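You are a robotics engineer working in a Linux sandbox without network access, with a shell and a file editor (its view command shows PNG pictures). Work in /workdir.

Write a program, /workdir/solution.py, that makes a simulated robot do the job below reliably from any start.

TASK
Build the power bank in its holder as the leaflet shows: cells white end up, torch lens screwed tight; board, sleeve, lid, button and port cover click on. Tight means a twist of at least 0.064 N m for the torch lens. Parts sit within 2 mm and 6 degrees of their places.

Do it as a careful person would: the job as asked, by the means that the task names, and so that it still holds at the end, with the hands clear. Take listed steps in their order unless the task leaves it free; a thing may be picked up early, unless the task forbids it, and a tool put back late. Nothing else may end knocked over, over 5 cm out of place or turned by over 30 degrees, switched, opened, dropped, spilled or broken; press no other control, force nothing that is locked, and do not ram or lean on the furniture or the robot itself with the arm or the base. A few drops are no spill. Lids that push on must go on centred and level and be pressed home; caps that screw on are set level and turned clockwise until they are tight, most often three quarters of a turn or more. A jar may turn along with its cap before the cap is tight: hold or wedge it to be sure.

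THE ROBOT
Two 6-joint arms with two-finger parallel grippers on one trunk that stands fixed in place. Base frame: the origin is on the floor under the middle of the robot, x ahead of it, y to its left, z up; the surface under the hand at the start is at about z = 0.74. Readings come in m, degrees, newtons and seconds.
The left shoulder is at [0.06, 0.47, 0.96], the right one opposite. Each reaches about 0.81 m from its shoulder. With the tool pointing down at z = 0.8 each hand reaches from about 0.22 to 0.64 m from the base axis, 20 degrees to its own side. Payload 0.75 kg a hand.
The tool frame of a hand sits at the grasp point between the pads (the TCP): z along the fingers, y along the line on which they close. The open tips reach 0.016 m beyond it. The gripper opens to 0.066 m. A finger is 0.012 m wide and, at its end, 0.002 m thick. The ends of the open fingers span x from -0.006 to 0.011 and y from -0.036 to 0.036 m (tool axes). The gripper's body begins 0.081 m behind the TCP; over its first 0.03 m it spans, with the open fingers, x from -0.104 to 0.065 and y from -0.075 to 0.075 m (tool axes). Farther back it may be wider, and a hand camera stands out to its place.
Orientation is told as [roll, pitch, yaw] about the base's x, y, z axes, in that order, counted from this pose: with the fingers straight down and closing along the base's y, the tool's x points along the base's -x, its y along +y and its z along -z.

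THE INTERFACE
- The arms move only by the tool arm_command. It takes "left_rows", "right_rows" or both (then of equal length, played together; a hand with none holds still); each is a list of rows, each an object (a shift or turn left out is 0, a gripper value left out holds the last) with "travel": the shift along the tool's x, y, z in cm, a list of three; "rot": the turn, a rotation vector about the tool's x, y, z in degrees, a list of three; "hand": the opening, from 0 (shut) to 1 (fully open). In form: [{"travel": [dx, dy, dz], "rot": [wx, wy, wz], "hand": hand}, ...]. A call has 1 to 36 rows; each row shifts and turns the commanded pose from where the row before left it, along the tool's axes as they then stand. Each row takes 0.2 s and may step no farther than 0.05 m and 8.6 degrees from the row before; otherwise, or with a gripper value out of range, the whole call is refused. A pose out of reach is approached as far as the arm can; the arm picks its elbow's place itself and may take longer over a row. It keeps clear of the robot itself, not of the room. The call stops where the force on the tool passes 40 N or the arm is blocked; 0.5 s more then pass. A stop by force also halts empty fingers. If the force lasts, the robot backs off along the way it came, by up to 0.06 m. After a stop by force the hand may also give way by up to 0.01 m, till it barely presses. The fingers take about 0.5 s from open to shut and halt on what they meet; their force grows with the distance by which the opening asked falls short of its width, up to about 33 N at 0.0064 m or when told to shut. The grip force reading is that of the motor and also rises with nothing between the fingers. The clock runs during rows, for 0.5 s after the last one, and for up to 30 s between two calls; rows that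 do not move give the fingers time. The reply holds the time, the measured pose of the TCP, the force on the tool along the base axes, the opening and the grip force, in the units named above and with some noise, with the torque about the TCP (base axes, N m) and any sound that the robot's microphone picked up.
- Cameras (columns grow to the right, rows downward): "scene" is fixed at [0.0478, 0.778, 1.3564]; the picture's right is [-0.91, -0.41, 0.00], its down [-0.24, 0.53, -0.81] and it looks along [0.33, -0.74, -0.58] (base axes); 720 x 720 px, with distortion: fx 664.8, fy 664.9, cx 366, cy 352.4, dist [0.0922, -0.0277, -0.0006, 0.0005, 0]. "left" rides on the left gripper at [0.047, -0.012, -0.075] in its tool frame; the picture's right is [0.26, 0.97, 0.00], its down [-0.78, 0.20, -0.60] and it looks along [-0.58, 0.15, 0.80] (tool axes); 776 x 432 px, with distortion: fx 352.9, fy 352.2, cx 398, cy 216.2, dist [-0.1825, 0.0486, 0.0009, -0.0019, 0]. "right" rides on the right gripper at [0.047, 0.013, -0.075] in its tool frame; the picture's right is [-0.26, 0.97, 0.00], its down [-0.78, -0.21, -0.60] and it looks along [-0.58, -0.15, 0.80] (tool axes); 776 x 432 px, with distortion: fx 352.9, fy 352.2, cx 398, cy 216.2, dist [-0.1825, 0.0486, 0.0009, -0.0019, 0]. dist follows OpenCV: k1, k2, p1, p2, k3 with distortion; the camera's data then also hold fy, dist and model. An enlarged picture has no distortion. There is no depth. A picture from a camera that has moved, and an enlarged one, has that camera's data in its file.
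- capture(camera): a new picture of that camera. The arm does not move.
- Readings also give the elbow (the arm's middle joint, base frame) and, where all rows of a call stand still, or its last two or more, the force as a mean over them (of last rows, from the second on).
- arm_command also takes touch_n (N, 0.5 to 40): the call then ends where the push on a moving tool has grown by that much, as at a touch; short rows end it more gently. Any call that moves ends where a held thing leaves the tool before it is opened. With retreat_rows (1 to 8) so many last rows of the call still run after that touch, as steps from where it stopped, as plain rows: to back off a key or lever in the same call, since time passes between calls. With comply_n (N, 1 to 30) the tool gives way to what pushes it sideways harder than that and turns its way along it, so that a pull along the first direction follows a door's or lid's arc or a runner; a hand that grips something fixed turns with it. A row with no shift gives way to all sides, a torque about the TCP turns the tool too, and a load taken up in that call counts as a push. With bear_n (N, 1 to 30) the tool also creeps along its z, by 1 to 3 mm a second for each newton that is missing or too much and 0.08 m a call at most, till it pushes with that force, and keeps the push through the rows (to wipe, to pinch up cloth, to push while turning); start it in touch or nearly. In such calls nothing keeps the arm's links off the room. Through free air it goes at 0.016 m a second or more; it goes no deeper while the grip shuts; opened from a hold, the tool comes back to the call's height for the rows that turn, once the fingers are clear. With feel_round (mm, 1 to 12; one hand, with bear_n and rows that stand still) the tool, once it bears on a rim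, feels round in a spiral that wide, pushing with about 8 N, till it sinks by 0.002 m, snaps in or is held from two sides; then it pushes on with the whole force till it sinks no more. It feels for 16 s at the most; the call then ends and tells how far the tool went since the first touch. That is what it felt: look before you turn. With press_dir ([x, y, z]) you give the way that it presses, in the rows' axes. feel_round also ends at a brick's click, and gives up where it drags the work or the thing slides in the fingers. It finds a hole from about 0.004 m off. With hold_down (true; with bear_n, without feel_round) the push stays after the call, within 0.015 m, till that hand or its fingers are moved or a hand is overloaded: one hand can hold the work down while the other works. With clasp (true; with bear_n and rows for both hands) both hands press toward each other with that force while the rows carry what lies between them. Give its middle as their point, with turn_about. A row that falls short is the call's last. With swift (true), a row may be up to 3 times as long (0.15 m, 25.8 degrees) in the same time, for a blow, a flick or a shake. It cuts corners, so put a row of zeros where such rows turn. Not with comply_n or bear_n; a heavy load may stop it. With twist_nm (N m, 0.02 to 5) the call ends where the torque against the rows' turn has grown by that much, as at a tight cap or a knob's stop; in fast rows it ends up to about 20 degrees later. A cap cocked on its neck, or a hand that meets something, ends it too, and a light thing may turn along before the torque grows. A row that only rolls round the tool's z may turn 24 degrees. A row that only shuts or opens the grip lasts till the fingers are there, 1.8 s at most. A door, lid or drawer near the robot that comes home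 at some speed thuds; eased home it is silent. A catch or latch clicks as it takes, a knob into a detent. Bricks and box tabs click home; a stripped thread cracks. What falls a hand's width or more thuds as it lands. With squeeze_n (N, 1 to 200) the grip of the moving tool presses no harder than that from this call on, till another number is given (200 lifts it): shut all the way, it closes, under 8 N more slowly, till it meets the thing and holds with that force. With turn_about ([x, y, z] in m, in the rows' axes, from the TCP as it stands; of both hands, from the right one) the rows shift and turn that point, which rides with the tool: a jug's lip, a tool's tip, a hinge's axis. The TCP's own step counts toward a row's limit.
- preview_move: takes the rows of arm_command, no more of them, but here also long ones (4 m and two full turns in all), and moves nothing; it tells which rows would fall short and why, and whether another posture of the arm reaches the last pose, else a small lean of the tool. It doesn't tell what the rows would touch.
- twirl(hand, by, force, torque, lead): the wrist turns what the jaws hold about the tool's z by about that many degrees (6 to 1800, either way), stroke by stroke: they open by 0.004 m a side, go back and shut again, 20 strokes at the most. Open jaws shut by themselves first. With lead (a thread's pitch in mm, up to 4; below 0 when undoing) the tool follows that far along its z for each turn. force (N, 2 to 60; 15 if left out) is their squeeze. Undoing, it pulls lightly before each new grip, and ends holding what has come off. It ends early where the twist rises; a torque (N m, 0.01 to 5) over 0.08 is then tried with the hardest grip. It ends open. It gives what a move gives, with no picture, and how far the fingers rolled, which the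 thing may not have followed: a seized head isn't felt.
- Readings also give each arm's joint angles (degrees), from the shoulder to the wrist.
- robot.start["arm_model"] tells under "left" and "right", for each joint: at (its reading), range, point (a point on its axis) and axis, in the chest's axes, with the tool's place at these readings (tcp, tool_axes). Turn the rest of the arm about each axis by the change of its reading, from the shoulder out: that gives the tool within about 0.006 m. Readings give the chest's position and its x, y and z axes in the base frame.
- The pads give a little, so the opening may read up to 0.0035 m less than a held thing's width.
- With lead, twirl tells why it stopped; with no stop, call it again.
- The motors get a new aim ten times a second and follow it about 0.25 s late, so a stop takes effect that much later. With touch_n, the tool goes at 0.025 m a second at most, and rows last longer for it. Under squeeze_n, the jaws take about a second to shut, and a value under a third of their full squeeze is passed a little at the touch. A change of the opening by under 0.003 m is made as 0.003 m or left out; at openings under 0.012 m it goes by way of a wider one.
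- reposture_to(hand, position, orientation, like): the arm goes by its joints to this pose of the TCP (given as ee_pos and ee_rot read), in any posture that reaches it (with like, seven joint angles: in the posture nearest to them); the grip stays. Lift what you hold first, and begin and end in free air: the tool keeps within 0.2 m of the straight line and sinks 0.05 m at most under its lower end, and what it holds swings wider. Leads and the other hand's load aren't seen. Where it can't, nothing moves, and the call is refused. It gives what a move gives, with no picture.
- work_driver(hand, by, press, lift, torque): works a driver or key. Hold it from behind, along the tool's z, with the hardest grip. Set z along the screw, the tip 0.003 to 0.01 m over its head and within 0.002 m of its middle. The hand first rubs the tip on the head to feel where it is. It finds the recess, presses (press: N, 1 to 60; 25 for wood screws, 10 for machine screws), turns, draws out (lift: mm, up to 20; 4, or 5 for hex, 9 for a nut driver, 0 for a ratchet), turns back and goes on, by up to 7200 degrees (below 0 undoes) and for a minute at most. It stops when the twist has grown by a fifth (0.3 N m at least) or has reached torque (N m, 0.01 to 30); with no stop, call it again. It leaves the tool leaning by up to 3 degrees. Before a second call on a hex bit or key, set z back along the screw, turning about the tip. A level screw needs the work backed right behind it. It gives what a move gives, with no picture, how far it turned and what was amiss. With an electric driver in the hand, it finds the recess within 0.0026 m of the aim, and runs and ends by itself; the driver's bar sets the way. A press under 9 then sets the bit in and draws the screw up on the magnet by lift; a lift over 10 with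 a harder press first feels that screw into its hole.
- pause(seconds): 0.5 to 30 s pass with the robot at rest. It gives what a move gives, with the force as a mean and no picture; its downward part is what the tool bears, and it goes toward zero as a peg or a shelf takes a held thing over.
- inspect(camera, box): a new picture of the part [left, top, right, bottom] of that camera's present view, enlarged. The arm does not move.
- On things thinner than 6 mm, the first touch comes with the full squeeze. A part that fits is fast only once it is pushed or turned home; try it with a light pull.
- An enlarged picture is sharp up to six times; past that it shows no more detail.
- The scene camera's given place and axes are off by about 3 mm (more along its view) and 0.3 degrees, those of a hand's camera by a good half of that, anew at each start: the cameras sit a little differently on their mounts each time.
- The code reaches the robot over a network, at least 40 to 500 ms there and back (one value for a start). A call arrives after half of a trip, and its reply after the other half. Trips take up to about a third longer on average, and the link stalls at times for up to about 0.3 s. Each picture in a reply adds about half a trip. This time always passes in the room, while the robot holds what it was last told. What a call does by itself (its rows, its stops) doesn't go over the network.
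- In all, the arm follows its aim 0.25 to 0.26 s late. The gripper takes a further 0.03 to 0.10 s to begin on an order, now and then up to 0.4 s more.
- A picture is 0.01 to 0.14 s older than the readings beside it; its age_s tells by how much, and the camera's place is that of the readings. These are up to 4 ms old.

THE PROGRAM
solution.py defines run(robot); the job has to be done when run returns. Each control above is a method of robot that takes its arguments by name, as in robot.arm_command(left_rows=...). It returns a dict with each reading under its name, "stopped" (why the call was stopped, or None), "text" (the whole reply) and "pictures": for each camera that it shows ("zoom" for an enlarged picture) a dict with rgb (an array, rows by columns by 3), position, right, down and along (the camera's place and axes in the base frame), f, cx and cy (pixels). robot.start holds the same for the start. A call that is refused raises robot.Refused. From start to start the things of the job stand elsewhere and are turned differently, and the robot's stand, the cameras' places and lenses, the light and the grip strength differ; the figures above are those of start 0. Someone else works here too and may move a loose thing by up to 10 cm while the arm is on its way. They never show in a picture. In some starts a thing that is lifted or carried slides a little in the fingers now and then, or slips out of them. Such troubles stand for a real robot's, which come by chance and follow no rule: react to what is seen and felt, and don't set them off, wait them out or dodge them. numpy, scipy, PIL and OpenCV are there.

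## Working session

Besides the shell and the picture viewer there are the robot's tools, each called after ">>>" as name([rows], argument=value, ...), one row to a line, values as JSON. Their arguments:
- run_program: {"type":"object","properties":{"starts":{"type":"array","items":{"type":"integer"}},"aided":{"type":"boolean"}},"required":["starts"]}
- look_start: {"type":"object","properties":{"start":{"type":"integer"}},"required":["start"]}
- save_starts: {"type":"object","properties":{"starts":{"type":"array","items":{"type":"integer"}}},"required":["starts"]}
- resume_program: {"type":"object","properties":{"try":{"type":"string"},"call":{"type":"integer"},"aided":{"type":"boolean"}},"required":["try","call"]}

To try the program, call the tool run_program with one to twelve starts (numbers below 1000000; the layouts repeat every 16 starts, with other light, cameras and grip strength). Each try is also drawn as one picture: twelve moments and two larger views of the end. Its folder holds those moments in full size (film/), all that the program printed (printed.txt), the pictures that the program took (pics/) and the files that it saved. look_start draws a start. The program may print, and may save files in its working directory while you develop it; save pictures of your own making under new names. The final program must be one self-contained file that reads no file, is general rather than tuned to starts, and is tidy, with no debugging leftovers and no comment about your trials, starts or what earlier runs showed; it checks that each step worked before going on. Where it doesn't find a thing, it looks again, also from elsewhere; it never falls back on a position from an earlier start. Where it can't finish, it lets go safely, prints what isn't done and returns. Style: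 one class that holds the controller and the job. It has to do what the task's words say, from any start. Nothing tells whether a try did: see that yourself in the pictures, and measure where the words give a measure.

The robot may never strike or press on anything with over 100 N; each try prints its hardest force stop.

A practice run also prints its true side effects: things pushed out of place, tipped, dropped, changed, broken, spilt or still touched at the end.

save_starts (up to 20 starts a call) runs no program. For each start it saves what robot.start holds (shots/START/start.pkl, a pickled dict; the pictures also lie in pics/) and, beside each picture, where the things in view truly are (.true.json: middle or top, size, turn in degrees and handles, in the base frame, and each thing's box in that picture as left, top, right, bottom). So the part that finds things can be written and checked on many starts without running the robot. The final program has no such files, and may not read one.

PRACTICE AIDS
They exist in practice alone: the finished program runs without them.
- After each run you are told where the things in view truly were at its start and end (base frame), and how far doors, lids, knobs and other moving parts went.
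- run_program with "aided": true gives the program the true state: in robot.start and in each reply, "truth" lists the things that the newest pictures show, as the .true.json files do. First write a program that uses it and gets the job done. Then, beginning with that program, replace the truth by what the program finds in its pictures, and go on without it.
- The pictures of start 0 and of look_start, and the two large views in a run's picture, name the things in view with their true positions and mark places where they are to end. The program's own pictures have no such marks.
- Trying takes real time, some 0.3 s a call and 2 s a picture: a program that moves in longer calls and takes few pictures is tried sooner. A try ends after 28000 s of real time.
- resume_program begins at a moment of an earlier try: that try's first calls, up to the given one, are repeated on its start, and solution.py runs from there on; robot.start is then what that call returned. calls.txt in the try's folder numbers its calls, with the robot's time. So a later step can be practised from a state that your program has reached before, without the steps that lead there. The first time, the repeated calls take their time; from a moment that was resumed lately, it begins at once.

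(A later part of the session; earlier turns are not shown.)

```bash
cd /workdir; sed -n 1,290p src/g_job.py
```

```text
    # ------------------------------------------------------------ planning

    def gaps(self, T, opening, solids):
        """How far the fingers and the gripper's body stay from the solids and the table, as shares of what they need."""
        fingers, body = apply(T, finger_points(opening)), apply(T, BODY_POINTS)
        return np.array([min(clearance(fingers, solids), fingers[:, 2].min() - TABLE + 0.005) / 0.0015,
                         min(clearance(body, solids), body[:, 2].min() - TABLE) / 0.006])

    def stance_cost(self, arm, T, opening, solids, rise):
        """What it costs to stand at T and rise from there; infinite where the arm can't or would touch something."""
        q = joints_for(arm.shoulder, T)
        if wrist_of(T)[0] < 0.2 or abs(q[3]) > 75 * DEG or not 12 * DEG < q[4] < 118 * DEG or abs(q[5]) > 167 * DEG:
            return np.inf
        spare = min(self.spare(arm, T), self.spare(arm, shifted(T, rise * UP)))
        if spare < SPARE or (gaps := self.gaps(T, opening, solids)).min() < 1:
            return np.inf
        return reach_cost(spare) + np.sum(3 / gaps ** 2) + 0.1 * q[5] ** 2 + (T[2, 1] / 0.2) ** 2

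    def obstacles(self, near, *leave_out):
        return self.solids(leave_out, near[:3, 3], 0.22) + self.fixtures

    def stances(self, arm, part, task=None, ignore=()):
        """For each grip, the cost and pose of the best stance where a task lets go of the part, or else where it stands."""
        where, rise = part.pose, 0.02
        if task:
            where, rise = shifted(self.canted(task), max(task.leave, 0) * UP), task.top + 0.008 - max(task.leave, 0)
        solids = self.obstacles(where, part, *ignore)
        found = []
        for grip, holds in zip(grips_of(part.kind), holds_of(part.kind)):
            tools = where @ holds
            tools = tools[(spare_reach(arm.shoulder, wrist_of(tools)) > 0) & upright_enough(tools[:, 2])]
            if task and task.base and not grip.precise:
                tools = []
            costs = [self.stance_cost(arm, T, grip.opening, solids, rise) for T in tools]
            found.append((min(costs), tools[np.argmin(costs)]) if costs else (np.inf, None))
        return found

    def best_carry(self, arm, part, task, starts, ends):
        """The cheapest grip with which one arm takes the part from the one set of stances to the other."""
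        grips = grips_of(part.kind)
        costs = [grip.cost + start[0] + end[0] + 1.5 * sum(c.arm is arm and c.grip is grip for c in self.failures)
                 for grip, start, end in zip(grips, starts, ends)]
        best = int(np.argmin(costs))
        return Record(cost=costs[best], arm=arm, part=part, task=task, grip=grips[best], pick=starts[best][1], place=ends[best][1])

    def free_spots(self, part):
        """The poses in which a part could be put on the bare table, in the middle of the bench."""
        length, width, height = KINDS[part.kind].size
        if KINDS[part.kind].turns != ROUND:
            return self.free_places(part, length, width, np.arange(0, 360 / KINDS[part.kind].turns, 15))
        spots = self.free_places(part, length + 10, width + 10, [0])
        if part.kind == "cell" and fallen(part):
            spots += [spot @ LYING for spot in self.free_places(part, height + 10, width + 25, np.arange(0, 360, 30))]
        return spots

    def free_places(self, part, length, width, yaws):
        front = self.all_of("holder")[0].pose[0, 3] - 0.21
        rim = raised(oblong(length + 16, width + 16, -0.8, step=8)[0], 0) * MM
        area = np.vstack([rim * share for share in (1, 0.65, 0.3)])
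        spots = np.array([flat_pose(x, y, TABLE, yaw * DEG)
                          for x in front + np.arange(0.03, 0.3, 0.02) for y in np.arange(-0.34, 0.41, 0.02) for yaw in yaws])
        cells = np.round((np.einsum("sij,pj->spi", spots[:, :2, :3], area) + spots[:, None, :2, 3] - PLAN[0, 0]) / PLAN_STEP).astype(int)
        return [spot for spot in spots[self.bare[cells[..., 0], cells[..., 1]].all(1)]
                if clearance(apply(spot, area) + 0.005 * UP, self.solids([part], spot[:3, 3], 0.09) + self.fixtures) > 0.002]

    def relay(self, part, starts, ends=None, limit=np.inf, ignore=(), keep_clear=None):
        """The first half of the cheapest way by a stop on the table, with the cost of the whole; None if it passes the limit."""
        best, spots, grips, holds = None, np.array(self.free_spots(part)), grips_of(part.kind), holds_of(part.kind)
        if not len(spots):
            return None
        ends = ends or [[(0.0, None)] * len(grips)] * 2
        wrists = np.einsum("sij,gtj->sgti", spots[:, :3, :3], wrist_of(holds)) + spots[:, None, None, :3, 3]
        usable = upright_enough(np.einsum("sj,gtjk->sgtk", spots[:, 2, :3], holds[..., :3, :3])) & (wrists[..., 0] > 0.2)
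        reach = [reach_cost(np.where(usable, spare_reach(arm.shoulder, wrists), 0).max(-1) - 0.005) + [grip.cost for grip in grips]
                 for arm in self.arms]
        first, second = (np.array([(r + [cost for cost, _ in each]).min(1) for r, each in zip(reach, stances)]) for stances in (starts, ends))
        hopes = first.min(0) + second.min(0) + RELAY_COST
        if keep_clear is not None:
            hopes[np.linalg.norm(spots[:, None, :2, 3] - keep_clear[:, :2], axis=-1).min(1) < KINDS[part.kind].size[0] * MM / 2 + 0.03] = np.inf
        for tried in range(40):
            index = hopes.argmin()
            if hopes[index] + 1 >= limit or (best and tried >= 10):
                break
            giver, taker = first[:, index].argmin(), second[:, index].argmin()
            task = Record(base=None, offset=spots[index], **vars(RECIPES["table"]))
            there = {k: self.stances(self.arms[k], part, task, ignore) for k in {giver, taker}}
            carry = self.best_carry(self.arms[giver], part, task, starts[giver], there[giver])
            carry.then = self.best_carry(self.arms[taker], part, task, there[taker], ends[taker])
            carry.cost += RELAY_COST + carry.then.cost
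            if carry.cost < limit:
                best, limit = carry, carry.cost
            alike = (spots[:, :3, :3] * spots[index, :3, :3]).sum((1, 2)) > 2.8
            hopes[alike & (np.linalg.norm(spots[:, :2, 3] - spots[index, :2, 3], axis=1) < 0.03)] = np.inf
        return best

    def cheapest(self, part, task, ignore=()):
        """The best first carry toward a part's place, direct or by a stop on the table."""
        starts = [self.stances(arm, part, None, ignore) for arm in self.arms]
        ends = [self.stances(arm, part, task, ignore) for arm in self.arms]
        direct = min((self.best_carry(arm, part, task, *pair) for arm, *pair in zip(self.arms, starts, ends)), key=lambda c: c.cost)
        direct.then = direct
        if direct.cost < RELAY_COST + 1:
            return direct
        carry = self.relay(part, starts, ends, direct.cost, ignore) or direct
        if carry.cost == np.inf and part.kind == "cell" and fallen(part):
            anywhere = [[(0.0 if grip.precise else np.inf, None) for grip in grips_of(part.kind)]] * 2
            return self.relay(part, starts, anywhere, np.inf, ignore) or direct
        return carry

    def plan(self, part, task):
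        """The next carry that helps a part to its place: of the part itself, or of one that stands in its way; None if there is none."""
        carries = [self.cheapest(part, Record(**vars(task) | {"cant": cant * DEG})) for cant in task.cants]
        carry = carries[np.argmin([each.cost + 0.6 * cant for each, cant in zip(carries, task.cants)])]
        if carry.cost < np.inf:
            return carry
        loose = [thing for thing in self.things if thing.kind not in ("holder", "rack") and not thing.built and thing is not part]
        wish = self.cheapest(part, task, loose)
        if wish.cost < np.inf:
            needs = [(T, each.grip.opening) for T, each in ((wish.pick, wish), (wish.then.place, wish.then)) if T is not None]
            keep_clear = np.vstack([apply(T, np.vstack([finger_points(opening), BODY_POINTS])) for T, opening in needs])
            gaps = [min(self.gaps(T, opening, placed_solids(thing)).min() for T, opening in needs) for thing in loose]
            for thing in [loose[k] for k in np.argsort(gaps) if gaps[k] < 1]:
                if carry := self.relay(thing, [self.stances(arm, thing) for arm in self.arms], keep_clear=keep_clear):
                    return carry
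        return None

    # ------------------------------------------------------------ picking

    def attach(self, arm, part, grip):
        part.in_hand = inverse(self.tool(arm)) @ part.pose
        part.in_hand[1, 3] -= apply(part.in_hand, grip.middle)[1]
        arm.held, arm.grip = part, grip
        self.forget(part.slot, spread_of((1.5, 1, 1.5), (1.5, 3, 2)))

    def detach(self, arm):
        part = arm.held
        part.in_hand = arm.held = None
        self.forget(part.slot, DROPS[0])
        return part

    def approach(self, arm, goal, opening=None):
        """Goes to a pose by way of a look from above it; goal gives that pose as the map has it."""
        self.make_room(arm)
        room = TABLE + 0.085 - apply(goal(), self.outline_points(arm, FULL_OPENING))[:, 2].min()
        self.travel(arm, self.in_reach(arm, shifted(goal(), max(room, 0) * UP)), opening)
        self.look(arm)
        if room > 0.01:
            self.slide(arm, goal())
            self.look(arm)

    def confirm(self, arm, thing):
        """Makes sure that the last picture showed a thing, looking again from a little higher if it didn't."""
        if not (thing.seen and thing.seen.good):
            self.rise(arm, 0.02)
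            self.look(arm)
        if not (thing.seen and thing.seen.good):
            raise RuntimeError(f"the {thing.kind} isn't where it should be")

    def rehearse(self, carry):
        """Looks at a part's place with the empty hand, as the part will hide it."""
        solids = self.obstacles(carry.place)
        for back in np.arange(0.01, 0.1, 0.005):
            T = shifted(carry.place, back * (UP - carry.place[:3, 2]) / 2)
            if self.gaps(T, FULL_OPENING, solids)[0] > 7:
                break
        hold = inverse(self.goal(carry.task)) @ T
        self.approach(carry.arm, lambda: self.goal(carry.task) @ hold, FULL_OPENING)

    def grasp(self, arm, part, grip, goal, **options):
        """Shuts the fingers on a part at a pose of the tool."""
        slack = (1.7, grip.leeway, 1.3, 1.8)
        if not self.steer(arm, goal, slack, tries=12) and np.abs(self.miss(arm, goal, TIP_MIDDLE) / slack_scale(slack)).max() > 3:
            raise RuntimeError(f"the fingers don't get round the {part.kind}")
        self.set_fingers(arm, 0, **options)
        if abs(self.reply[arm.name + "_width"] + 0.0012 - grip.width) > 0.003:
            self.set_fingers(arm, grip.opening, squeeze_n=200)
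            raise RuntimeError(f"the fingers missed the {part.kind}")
        self.attach(arm, part, grip)

    def pick(self, carry):
        arm, part = carry.arm, carry.part
        hold = inverse(part.pose) @ carry.pick

        def above(height):
            return shifted(likest(part.kind, part.pose, hold, carry.pick), height * UP)

        self.approach(arm, lambda: above(0.035), carry.grip.opening)
        self.confirm(arm, part)
        self.slide(arm, above(0.006))
        self.look(arm)
        self.grasp(arm, part, carry.grip, above(0))
        self.rise(arm, 0.035)
        self.look(arm)
        self.confirm(arm, part)

    # ------------------------------------------------------------ placing

    def goal(self, task):
        """The pose at which a task's part is to end: level over its base, or as given on the table."""
        if not task.base:
            return task.offset
        entry = task.base.pose @ shifted(task.offset, task.top * UP)
        return flat_pose(*(entry[:3, 3] - task.top * UP), yaw_of(entry))

    def canted(self, task):
        """A task's goal, tilted about the edge that is next to the robot."""
        return nudged(self.goal(task), np.array([0, 0, 0.022 * np.sin(task.cant), 0, -task.cant, 0]))

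    def within(self, part, task, slack):
        """Whether a part stands at its goal within the slack."""
        miss = difference(part.pose, likest(part.kind, self.goal(task), np.eye(4), part.pose))
        return np.abs(miss / slack_scale(slack)).max() < 1

    def above(self, carry, height):
        """The tool's pose that holds the part so high over its goal."""
        return likest(carry.part.kind, shifted(self.canted(carry.task), height * UP), inverse(carry.part.in_hand), carry.place)

    def height(self, carry):
        """How far the part stands above its goal."""
        return carry.part.pose[2, 3] - self.canted(carry.task)[2, 3]

    def hover(self, carry, height):
        """Takes a look with the held part at a height above its goal."""
        self.slide(carry.arm, self.above(carry, height), 0.006)
        self.look(carry.arm)

    def land(self, carry, height, attempt=0, depth=0.004):
        """Sets the held part down on what it meets at a height above its goal, farther round with each attempt; gives its miss."""
        arm, point = carry.arm, carry.part.in_hand[:3, 3]
        goal = shifted(self.above(carry, height), rot_z(2.4 * attempt)[:, 0] * 0.3 * MM * np.sqrt(max(attempt - 2, 0)))
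        self.tap(arm, goal, point, depth)
        return self.miss(arm, goal, point) * LEVEL

    def lower(self, carry, to):
        """Lowers the held part step by step to a height above its goal; tells whether nothing stood in its way."""
        arm, point, stalls = carry.arm, carry.part.in_hand[:3, 3], 0
        while (height := self.height(carry)) > to + 0.002 and stalls < 2:
            goal = self.above(carry, max(height - 0.006, to - 0.002))
            self.slide(arm, goal, 0.003)
            stalls = stalls + 1 if self.height(carry) > height - 0.002 else 0
            if not stalls:
                self.correct(arm, self.miss(arm, goal, point), point)
        return stalls < 2

    def enter(self, carry, rim, depth):
        """Works the held part past a rim and on down to a depth, both as heights above its goal."""
        for attempt in range(36):
            if attempt % 6 == 0:
                self.hover(carry, rim + 0.006)
            miss = self.land(carry, rim, attempt)
            if self.height(carry) > rim - SUNK:
                self.correct(carry.arm, miss, carry.part.in_hand[:3, 3])
            elif self.lower(carry, depth):
                return
            else:
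                self.hover(carry, rim + 0.006)
        raise RuntimeError(f"the {carry.part.kind} doesn't go in")

    def centre(self, carry, height):
        """Sets the held part down again and again till it stands right over its goal."""
        for attempt in range(30):
            if attempt % 6 == 0:
                self.hover(carry, height + 0.006)
            miss = self.land(carry, height)
            if np.abs(miss / slack_scale(carry.task.slack)).max() < 1 + attempt / 20:
                return
            self.correct(carry.arm, miss, carry.part.in_hand[:3, 3])
        raise RuntimeError(f"the {carry.part.kind} can't be centred")

    def engage(self, carry, beside, inside):
        """Sets the held part down again and again till it is in a close fit, and pushes it home if it snaps."""
        arm, task, pushed = carry.arm, carry.task, True
        for attempt in range(30):
            if pushed or attempt % 5 == 0:
                self.hover(carry, beside + 0.006)
            point, gate = carry.part.in_hand[:3, 3], (beside + inside) / 2 + min(attempt, 14) * 0.1 * MM
            miss = self.land(carry, beside, max(attempt - 4, 0), 0.006)
            off = np.abs(miss / slack_scale(task.slack)).max()
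            pushed = off < 1.2 and self.height(carry) > gate
            if pushed:
                self.push(arm, 9, point)
            if off < 3.5 and self.height(carry) < gate:
                pushed = True
                self.push(arm, task.force, point)
                if not task.force or self.height(carry) < inside + (0.5 + 0.1 * attempt) * MM:
                    return
            if self.snapped:
                return
            self.correct(arm, miss, point)
        raise RuntimeError(f"the {carry.part.kind} doesn't go on")
```

```bash
cd /workdir; sed -n 290,560p src/g_job.py; cat dev/harness.py dev/cap.py dev/lg.sh
```

```text
        raise RuntimeError(f"the {carry.part.kind} doesn't go on")

    def push(self, arm, force, point):
        """Presses straight down on a point, harder step by step, till something snaps in or the point slides aside."""
        q, start = self.joints(arm), apply(self.tool(arm), point)
        strain = jacobian(arm.shoulder, q, apply(self.reading(arm), point))[:3].T @ -UP / STIFFNESS
        for level in np.arange(force % 6 + 6, force + 1, 6):
            drive = np.clip(2 * level * strain / looseness(arm.shoulder, q)[1], -1, 1) * (1 - SHOULDER / 2)
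            if (self.snapped or self.send(arm, [self.aim_for(arm, q + level * strain, drive)] * 3)
                    or np.linalg.norm((apply(self.tool(arm), point) - start)[:2]) > 0.003):
                break
        self.send(arm, [self.aim_for(arm, self.joints(arm))] * 2)
        for thing in self.things:
            if thing.built:
                self.loosen(thing, spread_of(0.3, 0.3))

    def place(self, carry):
        """Brings the held part to its goal and lets go of it."""
        arm, part, task = carry.arm, carry.part, carry.task
        self.approach(arm, lambda: self.above(carry, task.top + 0.015))
        self.confirm(arm, part)
        for rim, depth in zip(task.rims, [rim + 0.005 for rim in task.rims[1:]] + [task.leave if task.seat is None else task.seat[0] + 0.005]):
            self.enter(carry, rim, depth)
        if task.seat is not None and task.seat[0] > task.seat[1]:
            self.engage(carry, *task.seat)
        elif task.seat is not None:
            self.centre(carry, task.seat[0])
        elif not task.rims:
            self.hover(carry, task.leave + 0.004)
            self.steer(arm, self.above(carry, task.leave), task.slack, part.in_hand[:3, 3], 20)
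        self.release(arm, task, 0.03)
        self.look(arm)
        if part.kind != "cell" or not task.base:
            self.confirm(arm, part)

    def release(self, arm, task, rise):
        """Lets go and rises; the map then has the part at its goal, about as surely as what it stands on."""
        self.set_fingers(arm, arm.grip.opening - 0.002, squeeze_n=200)
        part = self.detach(arm)
        part.pose = self.goal(task)
        self.forget(part.slot, 0)
        if task.base:
            L = lever(task.base.pose[:3, 3], part.pose[:3, 3])
            self.spread[part.slot, :] = L @ self.spread[task.base.slot, :]
            self.spread[:, part.slot] = self.spread[:, task.base.slot] @ L.T
        self.loosen(part, spread_of((1.5, 1.5, 2), (1.5, 1.5, 1.5)))
        self.rise(arm, rise)

    # ------------------------------------------------------------ finishing off

    def touch(self, part, spot):
        """Sets shut fingertips down on a spot of a part; gives the arm, and the point of its tool that touches."""
        solids = self.obstacles(part.pose, part)

        def point(R):
            return TIP_MIDDLE - (TIP_HALF_WIDTH * np.clip(R[2, 0] / 0.1, -1, 1), 0, 0)

        def above(R, height):
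            return pose(R, apply(part.pose, spot) + height * UP - R @ point(R))

        options = [(self.stance_cost(arm, above(R, 0.002), 0, solids, 0.02) + (lean / 16) ** 2, arm, R) for arm in self.arms
                   for lean in LEANS for R in [rot_z(yaw * DEG) @ DOWN @ rot_y(lean * DEG) for yaw in range(0, 360, 15)]]
        cost, arm, R = min(options, key=lambda option: option[0])
        if cost == np.inf:
            raise RuntimeError(f"no hand can touch the {part.kind}")
        self.approach(arm, lambda: above(R, 0.025), 0.03)
        self.slide(arm, above(R, 0.01), 0.006, opening=0)
        self.steer(arm, above(R, 0.005), (1, 1.5, 2, 3), point(R))
        self.tap(arm, above(R, 0), point(R), depth=0.004)
        return arm, point(R)

    def look_again(self, arm, part):
        """Lifts the fingertips off a part and sees where that now stands."""
        self.rise(arm, 0.03)
        self.set_fingers(arm, 0.05)
        self.loosen(part, spread_of((1.5, 1.5, 3), (3, 3, 1.5)))
        self.look(arm)
        self.confirm(arm, part)

    def press(self, part, task):
        """Presses a part home with the shut fingers."""
        arm, point = self.touch(part, task.spot)
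        self.push(arm, task.force, point)
        self.look_again(arm, part)

    def drag(self, part, spot, by):
        """Draws a part along under the shut fingers."""
        arm, _ = self.touch(part, spot)
        self.slide(arm, shifted(self.tool(arm), by - 0.005 * UP), 0.002)
        self.look_again(arm, part)

    def coax(self, part, task):
        """Draws a plate off the rim on which it has caught, by the spot that is farthest from its place."""
        goal = likest(part.kind, self.goal(task), np.eye(4), part.pose)
        spots = grid_points((0, -32, 32), (0, -9, 9), KINDS[part.kind].size[2])
        misses = apply(goal, spots) - apply(part.pose, spots)
        worst = np.argmax(np.linalg.norm(misses, axis=1) - 0.03 * np.linalg.norm(spots, axis=1))
        downhill = part.pose[:3, 2] * (1, 1, 0)
        self.drag(part, spots[worst], misses[worst] * (1.5, 1.5, 0) + 0.006 * downhill / max(np.linalg.norm(downhill), 0.05))

    def best_stroke(self, part):
        """The arm, the grip and the pose to begin at, for the longest stroke that turns a round part."""
        solids = self.obstacles(part.pose, part)
        strokes = []
        for arm in self.arms:
            for grip, holds in zip(grips_of(part.kind), holds_of(part.kind)):
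                tools = flat_pose(*part.pose[:3, 3]) @ holds[::-1]
                costs = np.array([self.stance_cost(arm, T, grip.opening, solids, 0.008) for T in tools])
                for first, T in enumerate(tools):
                    worst = np.maximum.accumulate(np.roll(costs, -first)[:9])
                    strokes.append((min(worst[1:] + grip.cost - np.arange(8) * 1.5), arm, grip, T))
        return min(strokes, key=lambda stroke: stroke[0])[1:]

    def stroke(self, arm, task):
        """Turns the held part clockwise as far as the arm can; gives the angle, and whether the twist ended it."""
        part, start, axis = arm.held, self.tool(arm), self.goal(task)[:3, 3]
        solids = self.obstacles(part.pose, part)
        centred = likest(part.kind, flat_pose(*axis[:2], part.pose[2, 3]), inverse(part.in_hand), start)
        path = []
        for angle in np.arange(1, 25) * -5 * DEG:
            T = pose(None, axis) @ flat_pose(0, 0, 0, angle) @ pose(None, -axis) @ centred
            if path and self.stance_cost(arm, shifted(T, 0.003 * UP), arm.grip.opening, solids, 0.005) == np.inf:
                break
            path.append(shifted(T, -0.002 * UP))
        stopped = self.follow(arm, path, twist_nm=TWIST)
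        return -difference(self.tool(arm), start)[5], stopped

    def screw(self, part, task):
        """Turns a part on its neck, stroke by stroke, till the twist stops two strokes in a row; tells whether it did."""
        arm, grip, start = self.best_stroke(part)
        hold = inverse(flat_pose(*part.pose[:3, 3])) @ start

        def above(height):
            goal = self.goal(task)[:3, 3]
            return flat_pose(*goal[:2], goal[2] + np.clip(part.pose[2, 3] - goal[2], 0, task.seat[1]) + height) @ hold

        self.approach(arm, lambda: above(0.02), grip.opening)
        turned, stops = 0.0, 0
        for _ in range(40):
            self.grasp(arm, part, grip, above(0), squeeze_n=SCREW_SQUEEZE * max(1, turned / (900 * DEG)))
            angle, stopped = self.stroke(arm, task)
            self.release(arm, task, 0.02)
            turned, stops = turned + angle, stops + 1 if stopped else 0
            if stops >= 2 and angle < 30 * DEG:
                return True
            self.follow(arm, self.way(arm, self.tool(arm), above(0.02)), grip.opening)
            self.look(arm)
            if turned > 1600 * DEG or not self.within(part, task, ON_SEAT):
                break
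        return False

    def secure(self, part, task):
        """Finishes off a part if it stands at its place; tells whether it is now as it should be."""
        if part.kind == "lens":
            return self.within(part, task, ON_SEAT) and self.screw(part, task)
        if task.force:
            for _ in range(2):
                if not self.snapped and task.spot is not None and self.within(part, task, ON_SEAT):
                    self.press(part, task)
            return self.snapped and self.within(part, task, NEAR)
        for _ in range(6):
            if part.kind == "blue" and self.within(part, task, NEAR) and not self.within(part, task, HOME):
                self.coax(part, task)
        return self.within(part, task, CELL_HOME if part.kind == "cell" else HOME)

    # ------------------------------------------------------------ the job

    def free_hands(self):
        """Puts what a hand still holds on the table, and lifts both hands clear."""
        for arm in self.arms:
            try:
                if part := arm.held:
                    self.rise(arm, max(TABLE + 0.115 - part.pose[2, 3], 0.01), 0.006)
                    starts = [[(0.0 if other is arm and grip is arm.grip else np.inf, None) for grip in grips_of(part.kind)] for other in self.arms]
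                    if carry := self.relay(part, starts):
                        self.place(carry)
            except RuntimeError as trouble:
                print(f"While putting it aside: {trouble}.")
            if arm.held:
                self.slide(arm, shifted(self.tool(arm), self.settled(arm.held)[:3, 3] - arm.held.pose[:3, 3]), 0.006, opening=0)
                self.set_fingers(arm, arm.grip.opening, squeeze_n=200)
                self.detach(arm)
            if self.tool(arm)[2, 3] < TABLE + 0.15:
                self.rise(arm, 0.035)

    def settled(self, part):
        """Where a part would come to rest if it sank straight down."""
        points, solids, drop = apply(part.pose, hull_points(part.kind)), self.solids([part]), 0.0
        while points[:, 2].min() - drop > TABLE + MM and clearance(points - drop * UP, solids) > -0.5 * MM:
            drop += MM
        return shifted(part.pose, -drop * UP)

    def loose_parts(self, kind, task):
        """The parts of a kind that are still to be fitted, the nearest first and those that have fallen beside the holder last."""
        while all(thing.built for thing in self.all_of(kind)):
            self.search(kind)
        goal = self.goal(task)[:3, 3]

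        def order(thing):
            distance = np.linalg.norm((middle_of(kind, thing.pose) - goal)[:2])
            return fallen(thing) and distance > 0.07, distance

        return sorted((thing for thing in self.all_of(kind) if not thing.built), key=order)

    def install(self, kind, base, at):
        """Takes one step after another, by where the map has the part, till that is in its place."""
        task = Record(base=self.all_of(base)[0], offset=pose(None, np.array(at) * MM), **vars(RECIPES[kind]))
        self.snapped, self.failures, rehearsed, troubles = False, [], kind == "cell", 0
        for _ in range(20):
            parts = self.loose_parts(kind, task)
            part, carry = parts[0], None
            try:
                self.watched = [part, task.base]
                if self.secure(part, task):
                    part.built = True
                    return
                carry = next(filter(None, (self.plan(each, task) for each in parts)), None)
                if not carry:
                    raise RuntimeError(f"no hand can bring the {kind} to its place")
                part = carry.part
                self.watched = [part, task.base]
                if carry.task.base and not rehearsed:
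                    self.rehearse(carry)
                    rehearsed = True
                else:
                    self.pick(carry)
                    self.snapped = False
                    self.place(carry)
            except RuntimeError as trouble:
                print(f"Trying again: {trouble}.")
                self.failures += [carry] if carry else []
                self.free_hands()
                if (troubles := troubles + 1) > 5:
                    break
                self.remove(part)
                self.search(part.kind, self.settled(part))
        raise LookupError(f"the {kind} couldn't be fitted")

    def build(self):
        steps = list(STEPS)
        try:
            for arm in self.arms:
                self.anchor(arm)
            self.survey(SIGNS)
            if self.missing("holder"):
                self.search("holder")
            holder = self.all_of("holder")[0]
            holder.pose = holder.pose @ flat_pose(0, 0, 0, np.pi * (holder.pose[1, 0] > 0))
            while steps:
                self.install(*steps[0])
                self.cover_up(steps.pop(0)[0])
            print("The power bank is built.")
        except LookupError as trouble:
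            print(f"Giving up: {trouble}. Not fitted: {', '.join(step[0] for step in steps)}.")
            self.free_hands()
        for arm in self.arms:
            self.park(arm)

    def cover_up(self, kind):
        """Drops from the map what the part that has just been fitted hides."""
        if kind == "sleeve":
            self.things = [thing for thing in self.things if not thing.built or thing.kind == "sleeve"]
        elif kind == "lid":
            sleeve = self.all_of("sleeve")[0]
            sleeve.shape = [piece for piece in sleeve.shape if piece.kind == "solid"]


def run(robot):
    Builder(robot).build()

import pickle,time,os,json,traceback
np.set_printoptions(suppress=True,precision=2,linewidth=200)
U6=np.r_[[1000]*3,[1/DEG]*3]
LOG=[None]
def say(*a):
    if LOG[0] is None: LOG[0]=open('log.txt','w')
    LOG[0].write(' '.join(map(str,a))+'\n'); LOG[0].flush()
_print=print
def print(*a):
    say('PRINT',*a); _print(*a)
    if 'Giving' in a[0] and ('index' in a[0] or "'" not in a[0][:0] and not any(w in a[0] for w in('nowhere','fitted. Not'))): say(traceback.format_exc())
def fmt(v): return '['+' '.join('%.1f'%x for x in v)+']'
def fp(T):
    if tilt_of(T)>0.4: return fmt(T[:3,3]*1000)+' axis '+str(T[:3,2])
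    return fmt(np.r_[T[:3,3]*1000,rotation_vector(T[:3,:3]@rot_z(-yaw_of(T)))[:2]/DEG,yaw_of(T)/DEG])
CAP=[1e9]
class Proxy:
    def __init__(s,robot,n=0): s.r=robot; s.start=robot.start; s.n=n; s.Refused=robot.Refused; s.tape=open('tape.pkl','wb'); s.keep('start',{},robot.start)
    def keep(s,name,kw,r):
        r=dict(r); r['pictures']={k:{a:b for a,b in p.items() if a!='rgb'} for k,p in r.get('pictures',{}).items()}
        pickle.dump((s.n,name,kw,r),s.tape); s.tape.flush()
    def __getattr__(s,name):
        def call(**kw):
            try: r=getattr(s.r,name)(**kw)
            except s.Refused as e: say('   ! refused',name,e); raise
            s.n+=1; s.keep(name,kw,r)
            if r.get('t',0)>CAP[0]: raise TimeoutError('cap')
            extra=[l[:110] for l in r.get('text','').split('\n') if l and not l.startswith(('left_','right_','chest','t:','left joints','right joints','stops so far'))]
            if extra and name not in('capture','inspect'): say('   !',s.n,extra)
            return r
        return call
def cpu(): return time.process_time()
class Traced(Builder):
    def t(s): return '%d %.0fs'%(s.robot.n,s.reply['t'])
    def look(s,arm,*a,**k):
        v=super().look(arm,*a,**k)
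        if s.things: say(s.t(),'look',arm.name[0],' '.join('%s%s:%d/%.2f/%.0f'%(t.kind,'' if t.seen.good else '?',t.seen.count,t.seen.share,t.seen.surprise) for t in s.things if t.seen and (t is arm.held or any(t is w for w in s.watched) or t.seen.count>25 and (not t.seen.good or t.seen.surprise>15))),'hand'+fmt(difference(inverse(arm.held.in_hand),arm.held.in_hand0)*U6) if arm.held else '')
        s.snap(arm,v); return v
    def snap(s,arm,v):
        with open('views.pkl','ab') as f: pickle.dump((s.robot.n,arm.name,v.pose,s.reply[arm.name+'_width'],nudged(arm.mount,arm.error[MOUNT]),[(t.kind,t.pose,t.seen and t.seen.good,t is arm.held) for t in s.things]),f)
    def attach(s,arm,part,*a):
        super().attach(arm,part,*a); part.in_hand0=inverse(part.in_hand); say(s.t(),'attach',part.kind,'width %.1f'%(s.reply[arm.name+'_width']*1000),s.reply[arm.name+'_gripper_force'])
    def steer(s,arm,goal,slack,point=TIP_MIDDLE,*a,**k):
        s.watch=(goal,point); s.misses=[]
        try: r=super().steer(arm,goal,slack,point,*a,**k)
        finally: s.watch=None
        say(s.t(),'steer',len(s.misses),' '.join(s.misses[-2:])); return r
    def correct(s,arm,miss,point):
        if s.watch: s.misses.append(fmt(miss*U6))
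        super().correct(arm,miss,point)
    watch=None; carry=None; pushing=None
    def send(s,arm,*a,**k):
        r=super().send(arm,*a,**k); s.trace(arm); return r
    def trace(s,arm):
        if s.pushing is not None: say('    p',s.robot.n,fmt((apply(s.tool(arm),s.pushing[0])-s.pushing[1])*1000),'F',fmt(s.reply[arm.name+'_ft_force']))
        elif s.watch is None and s.carry is not None and arm.held is s.carry.part:
            D=inverse(s.canted(s.carry.task))@arm.held.pose
            if D[2,3]<s.carry.task.top+0.002 and np.hypot(*D[:2,3])<0.01: say('    f',s.robot.n,fp(D),'F',fmt(s.reply[arm.name+'_ft_force']))
    def push(s,arm,force,point):
        s.pushing=(point,apply(s.tool(arm),point)); say('   push',force)
        try: super().push(arm,force,point)
        finally: s.pushing=None
    def plan(s,part,task):
        c0=cpu(); c=s.carry=super().plan(part,task)
        if not c: say(s.t(),'PLAN',part.kind,fp(part.pose),'NONE cpu %.1f'%(cpu()-c0)); s.checkpoint('none%d'%s.robot.n); return c
        say(s.t(),'PLAN',c.part.kind,fp(c.part.pose),c.arm.name,'direct%s'%('/%.0f'%(c.task.cant/DEG) if c.task.cant else '') if c.task.base else 'relay '+fp(c.task.offset),'cost %.1f lean %.0f at'%(c.cost,c.grip.lean/DEG),fmt(c.grip.middle*1000),'cpu %.1f'%(cpu()-c0)); return c
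    def place(s,carry):
        s.carry=carry; part=carry.part; super().place(carry); say(s.t(),'REL',part.kind,fp(inverse(s.goal(carry.task))@part.pose),s.snapped*'snapped')
    def secure(s,part,task):
        n=s.robot.n; r=super().secure(part,task)
        if s.robot.n>n or r and task.force: say(s.t(),'SEC',part.kind,r,fp(inverse(s.goal(task))@part.pose))
        return r
    def drag(s,part,spot,by):
        say(s.t(),'DRAG',part.kind,fp(part.pose),fmt(spot*1000),fmt(by*1000)); super().drag(part,spot,by); say(s.t(),'  now',fp(part.pose))
    def stroke(s,arm,task):
        r=super().stroke(arm,task); say(s.t(),'stroke %.0f'%(r[0]/DEG),r[1],s.reply[arm.name+'_torque']); return r
    def survey(s,*a,**k):
        r=super().survey(*a,**k); say(s.t(),'SURVEY',' '.join('%s%s'%(t.kind,(t.pose[:2,3]*1000).round().astype(int)) for t in s.things),'MISSING',[k for k in SIGNS if s.missing(k)]); return r
    def search_round(s,kind,near):
        s.checkpoint('round%d'%s.robot.n); say(s.t(),'ROUND',kind,fp(near)); c0=cpu(); r=super().search_round(kind,near); say(s.t(),'FOUND' if r else 'NOT FOUND',fp(s.things[-1].pose) if r else '','cpu %.0f'%(cpu()-c0)); return r
    def discover_fallen(s,views,near):
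        r=super().discover_fallen(views,near)
        if r:
            c=s.things[-1]; say('  ends',[[None if (w:=whiteness(v,e,s.solids([c]))) is None else round(float(w),2) for v in views] for e in (c.pose,c.pose@UPENDED)])
        return r
    def install(s,kind,*a):
        s.checkpoint(kind); super().install(kind,*a)
    def checkpoint(s,name):
        d={k:v for k,v in s.__dict__.items() if k not in('robot','reply')}
        pickle.dump((s.robot.n,d,{k:v for k,v in s.reply.items() if k!='pictures'}),open('ck_%s.pkl'%name,'wb'))
    def report(s):
        for a in s.arms: say(a.name,'err',fmt(a.error[JOINTS]/DEG),fmt(a.error[BASE]*U6),fmt(a.error[DRIFT]*U6),fmt(a.error[MOUNT]*U6))
def run(robot):
    s=Traced(Proxy(robot))
    try: s.build()
    except Exception: say(traceback.format_exc()); _print('FAILED at',s.t())
    s.checkpoint('end'); s.report(); say(s.t(),'END cpu %.0f'%cpu())
CAP[0]=1900
#!/bin/bash
# lg.sh RUN FROM_PATTERN [lines]
sed -n "/$2/,\$p" runs/$1/log.txt | grep -v "look [lr]  *$" | cut -c1-${4:-190} | head -${3:-70}
```

```bash
cd /workdir; for s in 49 50 51 52 53 54 55 56 57 58 61; do echo "== $s"; grep -E "PRINT|ROUND|FOUND|NONE" runs/028_start$s/log.txt | cut -c1-130 | head -24; done
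```

```text
== 49
PRINT Trying again: the cell isn't where it should be.
PRINT While putting it aside: the cell isn't where it should be.
331 614s ROUND cell [349.6 40.0 740.0 0.0 0.0 0.0]
341 647s FOUND [342.2 45.7 748.8] axis [ 0.49 -0.87  0.07] cpu 6
PRINT Trying again: the cell doesn't go in.
PRINT While putting it aside: the cell can't be centred.
540 1005s ROUND cell [330.0 161.6 741.3 0.5 8.1 -61.0]
552 1028s FOUND [352.4 27.3 740.5 -1.3 2.0 4.7] cpu 3
PRINT Trying again: the cell isn't where it should be.
556 1034s ROUND cell [352.4 27.3 740.5 -1.3 2.0 4.7]
566 1063s NOT FOUND  cpu 7
611 1130s ROUND cell [548.0 316.0 740.0 0.0 0.0 0.0]
622 1179s NOT FOUND  cpu 7
667 1251s ROUND cell [368.0 -4.0 740.0 0.0 0.0 0.0]
677 1291s NOT FOUND  cpu 7
PRINT Giving up: the cell is nowhere to be seen. Not fitted: cell, cell, cell, cell, shallow, red, board, sleeve, lid, lens, cover
== 50
PRINT Trying again: the cell left the fingers.
298 447s ROUND cell [429.7 327.6 756.7 -0.8 0.4 -22.1]
308 467s NOT FOUND  cpu 6
353 520s ROUND cell [564.0 480.0 740.0 0.0 0.0 0.0]
364 560s FOUND [554.8 495.6 747.7] axis [ 0.78 -0.62  0.  ] cpu 5
PRINT Trying again: the fingers don't get round the cell.
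384 602s ROUND cell [554.2 495.5 747.6] axis [ 0.78 -0.62 -0.  ]
394 628s FOUND [555.3 494.9 749.0] axis [ 0.78 -0.62 -0.  ] cpu 5
732 1296s PLAN cover [614.2 343.9 739.7 0.9 3.4 72.6] NONE cpu 1.1
PRINT Trying again: no hand can bring the cover to its place.
733 1299s ROUND cover [614.2 343.9 739.7 0.9 3.4 72.6]
743 1322s FOUND [613.7 343.8 740.1 0.6 3.4 71.9] cpu 1
743 1322s PLAN cover [613.7 343.8 740.1 0.6 3.4 71.9] NONE cpu 1.1
PRINT Trying again: no hand can bring the cover to its place.
743 1322s ROUND cover [613.7 343.8 740.1 0.6 3.4 71.9]
753 1349s FOUND [613.5 343.9 740.3 0.5 3.4 71.6] cpu 1
753 1349s PLAN cover [613.5 343.9 740.3 0.5 3.4 71.6] NONE cpu 1.1
PRINT Trying again: no hand can bring the cover to its place.
753 1349s ROUND cover [613.5 343.9 740.3 0.5 3.4 71.6]
763 1377s FOUND [613.8 343.8 740.1 0.4 2.7 71.7] cpu 1
763 1377s PLAN cover [613.8 343.8 740.1 0.4 2.7 71.7] NONE cpu 1.2
PRINT Trying again: no hand can bring the cover to its place.
763 1377s ROUND cover [613.8 343.8 740.1 0.4 2.7 71.7]
773 1405s FOUND [613.7 343.8 740.2 0.6 3.3 71.7] cpu 1
== 51
PRINT Trying again: the board isn't where it should be.
537 926s ROUND board [479.3 59.4 818.8 1.5 -2.1 -88.8]
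547 945s FOUND [477.2 58.7 823.1] axis [0.45 0.01 0.89] cpu 4
604 1048s PLAN sleeve [627.8 -252.3 739.4 0.3 0.3 91.2] NONE cpu 1.1
PRINT Trying again: no hand can bring the sleeve to its place.
605 1051s ROUND sleeve [627.8 -252.3 739.4 0.3 0.3 91.2]
617 1086s FOUND [628.5 -252.5 738.9 -0.1 0.0 90.9] cpu 2
617 1086s PLAN sleeve [628.5 -252.5 738.9 -0.1 0.0 90.9] NONE cpu 1.1
PRINT Trying again: no hand can bring the sleeve to its place.
617 1086s ROUND sleeve [628.5 -252.5 738.9 -0.1 0.0 90.9]
627 1114s FOUND [628.5 -252.6 739.2 -0.1 0.0 90.9] cpu 2
627 1114s PLAN sleeve [628.5 -252.6 739.2 -0.1 0.0 90.9] NONE cpu 1.1
PRINT Trying again: no hand can bring the sleeve to its place.
627 1114s ROUND sleeve [628.5 -252.6 739.2 -0.1 0.0 90.9]
637 1141s FOUND [628.4 -252.6 739.3 -0.1 0.0 90.9] cpu 2
637 1141s PLAN sleeve [628.4 -252.6 739.3 -0.1 0.0 90.9] NONE cpu 1.2
PRINT Trying again: no hand can bring the sleeve to its place.
637 1141s ROUND sleeve [628.4 -252.6 739.3 -0.1 0.0 90.9]
647 1169s FOUND [628.3 -252.4 739.3 -0.1 0.1 90.9] cpu 2
647 1169s PLAN sleeve [628.3 -252.4 739.3 -0.1 0.1 90.9] NONE cpu 1.0
PRINT Trying again: no hand can bring the sleeve to its place.
647 1169s ROUND sleeve [628.3 -252.4 739.3 -0.1 0.1 90.9]
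657 1196s FOUND [628.4 -252.7 739.3 -0.1 0.0 91.0] cpu 2
657 1196s PLAN sleeve [628.4 -252.7 739.3 -0.1 0.0 91.0] NONE cpu 1.2
== 52
PRINT Trying again: the cell left the fingers.
398 639s ROUND cell [407.1 184.7 741.6 6.4 -3.3 21.8]
408 669s FOUND [393.4 202.2 749.6] axis [0.15 0.99 0.  ] cpu 6
PRINT Trying again: the shallow left the fingers.
532 880s ROUND shallow [406.8 -364.6 740.4 -0.1 -0.2 67.9]
544 916s FOUND [404.5 -372.5 739.9 -0.1 -0.0 70.8] cpu 2
PRINT Trying again: the fingers don't get round the board.
644 1098s ROUND board [346.0 0.5 739.9 -0.3 0.1 15.9]
654 1127s FOUND [346.1 0.4 739.4 0.6 0.2 16.1] cpu 2
PRINT Trying again: the fingers don't get round the board.
674 1166s ROUND board [346.0 0.4 739.5 0.2 0.3 16.0]
684 1194s FOUND [346.0 0.5 739.7 0.7 0.1 16.1] cpu 2
PRINT Trying again: the fingers don't get round the board.
704 1233s ROUND board [346.1 0.6 739.6 0.4 0.2 16.0]
714 1262s FOUND [346.0 0.5 739.6 0.8 0.1 16.1] cpu 2
PRINT Trying again: the fingers don't get round the board.
734 1301s ROUND board [345.9 0.6 739.9 0.3 0.2 16.0]
744 1331s FOUND [346.0 0.4 739.5 0.6 0.1 16.1] cpu 2
PRINT Trying again: the fingers don't get round the board.
764 1372s ROUND board [346.0 0.3 739.6 0.4 0.2 16.0]
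774 1402s FOUND [346.0 0.4 739.5 0.7 0.1 16.1] cpu 2
PRINT Trying again: the fingers don't get round the board.
PRINT Giving up: the board couldn't be fitted. Not fitted: board, sleeve, lid, lens, cover, button.
== 53
488 798s PLAN board [590.3 109.4 740.8 0.1 5.0 83.9] NONE cpu 2.2
PRINT Trying again: no hand can bring the board to its place.
489 802s ROUND board [590.3 109.4 740.8 0.1 5.0 83.9]
499 828s FOUND [590.5 109.2 740.6 0.3 4.8 84.1] cpu 2
499 828s PLAN board [590.5 109.2 740.6 0.3 4.8 84.1] NONE cpu 2.1
PRINT Trying again: no hand can bring the board to its place.
499 828s ROUND board [590.5 109.2 740.6 0.3 4.8 84.1]
509 857s FOUND [590.5 109.3 740.5 0.3 5.1 84.1] cpu 2
509 857s PLAN board [590.5 109.3 740.5 0.3 5.1 84.1] NONE cpu 2.3
PRINT Trying again: no hand can bring the board to its place.
509 857s ROUND board [590.5 109.3 740.5 0.3 5.1 84.1]
519 887s FOUND [590.3 109.4 740.7 0.4 4.9 84.2] cpu 2
519 887s PLAN board [590.3 109.4 740.7 0.4 4.9 84.2] NONE cpu 2.3
PRINT Trying again: no hand can bring the board to its place.
519 887s ROUND board [590.3 109.4 740.7 0.4 4.9 84.2]
529 916s FOUND [590.4 109.4 740.6 0.2 5.0 84.0] cpu 2
529 916s PLAN board [590.4 109.4 740.6 0.2 5.0 84.0] NONE cpu 2.3
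PRINT Trying again: no hand can bring the board to its place.
529 916s ROUND board [590.4 109.4 740.6 0.2 5.0 84.0]
539 945s FOUND [590.5 109.4 740.5 0.3 5.0 84.2] cpu 2
539 945s PLAN board [590.5 109.4 740.5 0.3 5.0 84.2] NONE cpu 2.5
PRINT Trying again: no hand can bring the board to its place.
PRINT Giving up: the board couldn't be fitted. Not fitted: board, sleeve, lid, lens, cover, button.
== 54
PRINT Trying again: the deep left the fingers.
99 207s ROUND deep [367.8 137.5 741.3 0.5 0.9 26.8]
109 240s FOUND [369.9 138.9 739.7 -0.3 0.0 27.9] cpu 3
PRINT Trying again: the cell left the fingers.
267 528s ROUND cell [452.5 299.8 756.9 0.2 1.4 -4.5]
277 553s FOUND [453.0 298.9 742.8 -0.3 -0.0 2.2] cpu 2
685 1454s PLAN cover [477.1 62.8 843.9 3.4 0.7 -93.8] NONE cpu 1.0
PRINT Trying again: no hand can bring the cover to its place.
686 1458s ROUND cover [477.1 62.8 843.9 3.4 0.7 -93.8]
696 1475s FOUND [360.2 -453.1 742.2 -0.7 0.2 94.0] cpu 2
PRINT Trying again: the fingers don't get round the cover.
716 1524s ROUND cover [357.5 -448.3 740.2 -0.4 0.2 93.2]
726 1555s FOUND [342.5 -430.1 749.3 2.3 0.5 1.4] cpu 1
PRINT Trying again: the fingers don't get round the cover.
745 1595s ROUND cover [338.5 -431.4 740.6 2.2 0.9 1.6]
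755 1624s FOUND [340.3 -449.5 742.9 0.1 -1.1 2.9] cpu 1
PRINT Trying again: the fingers don't get round the cover.
774 1664s ROUND cover [341.1 -449.0 740.6 -0.2 -1.0 2.2]
784 1694s FOUND [367.1 -438.0 745.7 -0.4 -0.1 91.7] cpu 1
PRINT Trying again: the fingers missed the cover.
806 1744s ROUND cover [360.5 -434.6 741.1 1.1 0.2 91.8]
816 1774s FOUND [370.0 -420.0 748.8 -4.9 -1.2 0.4] cpu 1
PRINT Trying again: the fingers missed the cover.
PRINT Giving up: the cover couldn't be fitted. Not fitted: cover, button.
== 55
PRINT Trying again: the fingers don't get round the blue.
94 179s ROUND blue [405.2 -0.0 740.1 -0.1 -0.1 90.3]
106 219s FOUND [405.8 0.4 739.8 -0.0 0.3 90.4] cpu 3
PRINT Trying again: the fingers don't get round the blue.
128 273s ROUND blue [405.4 0.0 739.9 -0.1 0.3 90.4]
138 304s FOUND [406.0 -0.1 739.5 -0.1 0.3 90.4] cpu 2
PRINT Trying again: the fingers don't get round the blue.
157 343s ROUND blue [405.6 -0.1 739.8 -0.1 0.3 90.4]
169 383s FOUND [405.7 0.2 740.0 -0.1 0.4 90.4] cpu 3
PRINT Trying again: the fingers don't get round the blue.
191 438s ROUND blue [405.6 -0.0 740.0 -0.1 0.4 90.4]
203 478s FOUND [405.7 0.0 740.0 -0.1 0.5 90.4] cpu 3
PRINT Trying again: the fingers don't get round the blue.
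225 528s ROUND blue [405.6 -0.1 740.0 -0.1 0.4 90.4]
237 567s FOUND [405.9 0.1 739.8 -0.0 0.4 90.4] cpu 3
PRINT Trying again: the fingers don't get round the blue.
PRINT Giving up: the blue couldn't be fitted. Not fitted: blue, deep, cell, cell, cell, cell, cell, cell, cell, cell, cell, cell, 
== 56
PRINT Trying again: the deep doesn't go in.
170 276s ROUND deep [315.4 -60.1 739.8 -0.3 0.1 59.5]
180 309s FOUND [315.4 -60.0 739.5 -0.0 0.1 59.5] cpu 3
PRINT Trying again: the cell doesn't go in.
350 572s ROUND cell [301.4 110.5 740.6 0.5 -2.5 0.0]
360 601s FOUND [298.8 110.1 739.4 -0.1 0.0 -0.4] cpu 3
PRINT Trying again: the cell isn't where it should be.
PRINT While putting it aside: the cell isn't where it should be.
389 662s ROUND cell [295.1 -302.3 737.1 0.3 -1.6 119.0]
399 691s FOUND [269.2 -322.4 749.4] axis [ 0.85  0.53 -0.  ] cpu 6
PRINT Trying again: the cell doesn't go in.
572 990s ROUND cell [303.1 359.7 739.9 0.2 1.9 0.0]
582 1017s FOUND [305.3 359.7 739.6 -0.1 -0.1 0.4] cpu 2
PRINT Trying again: the shallow doesn't go in.
816 1425s ROUND shallow [299.3 -319.3 739.7 -0.1 0.2 15.1]
827 1459s FOUND [299.2 -319.2 739.8 -0.1 0.1 15.1] cpu 3
PRINT Trying again: the shallow doesn't go in.
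1041 1814s ROUND shallow [301.2 -339.1 739.9 -0.1 0.2 30.1]
1051 1844s FOUND [300.9 -339.1 739.7 -0.1 0.1 30.2] cpu 2
PRINT Trying again: the shallow isn't where it should be.
1059 1860s ROUND shallow [301.0 -339.2 739.8 -0.2 0.1 30.2]
1069 1889s FOUND [339.6 -375.0 739.7 -0.1 -0.0 30.8] cpu 2
== 57
PRINT Trying again: the cell left the fingers.
279 432s ROUND cell [495.0 342.9 756.2 -0.2 0.2 -5.5]
289 455s FOUND [503.6 341.7 766.1] axis [-1.    0.03  0.01] cpu 6
PRINT Trying again: the sleeve left the fingers.
666 1106s ROUND sleeve [480.2 100.7 787.8 0.4 -1.3 -89.6]
676 1124s NOT FOUND  cpu 5
PRINT Giving up: the sleeve is nowhere to be seen. Not fitted: sleeve, lid, lens, cover, button.
== 58
PRINT Trying again: no hand can touch the blue.
104 201s ROUND blue [578.2 100.9 749.1 -0.7 0.0 -90.5]
114 229s FOUND [578.0 101.1 748.2 -0.1 -0.5 -90.1] cpu 2
PRINT Trying again: the cell doesn't go in.
355 647s ROUND cell [399.8 300.0 740.8 -0.0 0.7 -0.0]
365 677s FOUND [400.5 300.6 739.2 0.1 0.1 -16.4] cpu 2
PRINT Trying again: the cell doesn't go in.
575 1047s ROUND cell [397.7 81.8 739.0 -0.3 -0.4 0.0]
586 1084s FOUND [396.7 82.5 739.6 -0.1 0.0 9.7] cpu 3
PRINT Trying again: the cell doesn't go in.
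670 1247s ROUND cell [397.7 161.4 740.6 -1.6 -0.9 0.0]
681 1283s FOUND [396.7 163.0 739.3 -0.2 0.1 1.5] cpu 3
PRINT Trying again: the cell doesn't go in.
760 1432s ROUND cell [399.0 161.0 740.4 -1.1 0.1 -0.0]
771 1468s FOUND [399.0 162.3 739.4 -0.1 0.0 -3.0] cpu 3
PRINT Trying again: the fingers don't get round the cell.
788 1505s ROUND cell [399.1 162.3 739.6 -0.1 0.0 -3.2]
799 1541s FOUND [399.3 162.2 739.4 -0.1 0.1 15.4] cpu 3
PRINT Trying again: the fingers don't get round the cell.
817 1584s ROUND cell [399.3 162.4 739.4 -0.1 0.0 15.2]
828 1619s FOUND [399.2 162.4 739.4 -0.0 0.0 -5.7] cpu 3
PRINT Trying again: the fingers don't get round the cell.
PRINT Giving up: the cell couldn't be fitted. Not fitted: cell, cell, cell, cell, cell, shallow, red, board, sleeve, lid, lens, co
== 61
PRINT Trying again: the fingers don't get round the lid.
483 843s ROUND lid [244.0 -138.6 739.7 0.1 -0.0 89.8]
495 880s FOUND [243.7 -138.2 740.0 -0.1 -0.1 89.7] cpu 2
PRINT Trying again: the fingers don't get round the lid.
517 936s ROUND lid [243.8 -138.4 739.8 -0.0 -0.1 89.8]
529 974s FOUND [243.7 -138.3 740.0 -0.0 -0.1 89.8] cpu 2
PRINT Trying again: the fingers don't get round the lid.
551 1029s ROUND lid [243.7 -138.3 739.9 -0.0 -0.0 89.8]
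563 1067s FOUND [243.7 -138.2 740.1 -0.0 -0.1 89.8] cpu 2
PRINT Trying again: the fingers don't get round the lid.
585 1121s ROUND lid [243.8 -138.3 739.9 0.0 -0.0 89.8]
597 1159s FOUND [243.6 -138.4 740.0 -0.0 -0.0 89.8] cpu 2
PRINT Trying again: the fingers don't get round the lid.
619 1210s ROUND lid [243.8 -138.5 740.0 0.0 -0.0 89.7]
631 1244s FOUND [243.8 -138.2 740.1 0.0 0.0 89.7] cpu 2
PRINT Trying again: the fingers don't get round the lid.
PRINT Giving up: the lid couldn't be fitted. Not fitted: lid, lens, cover, button.
```

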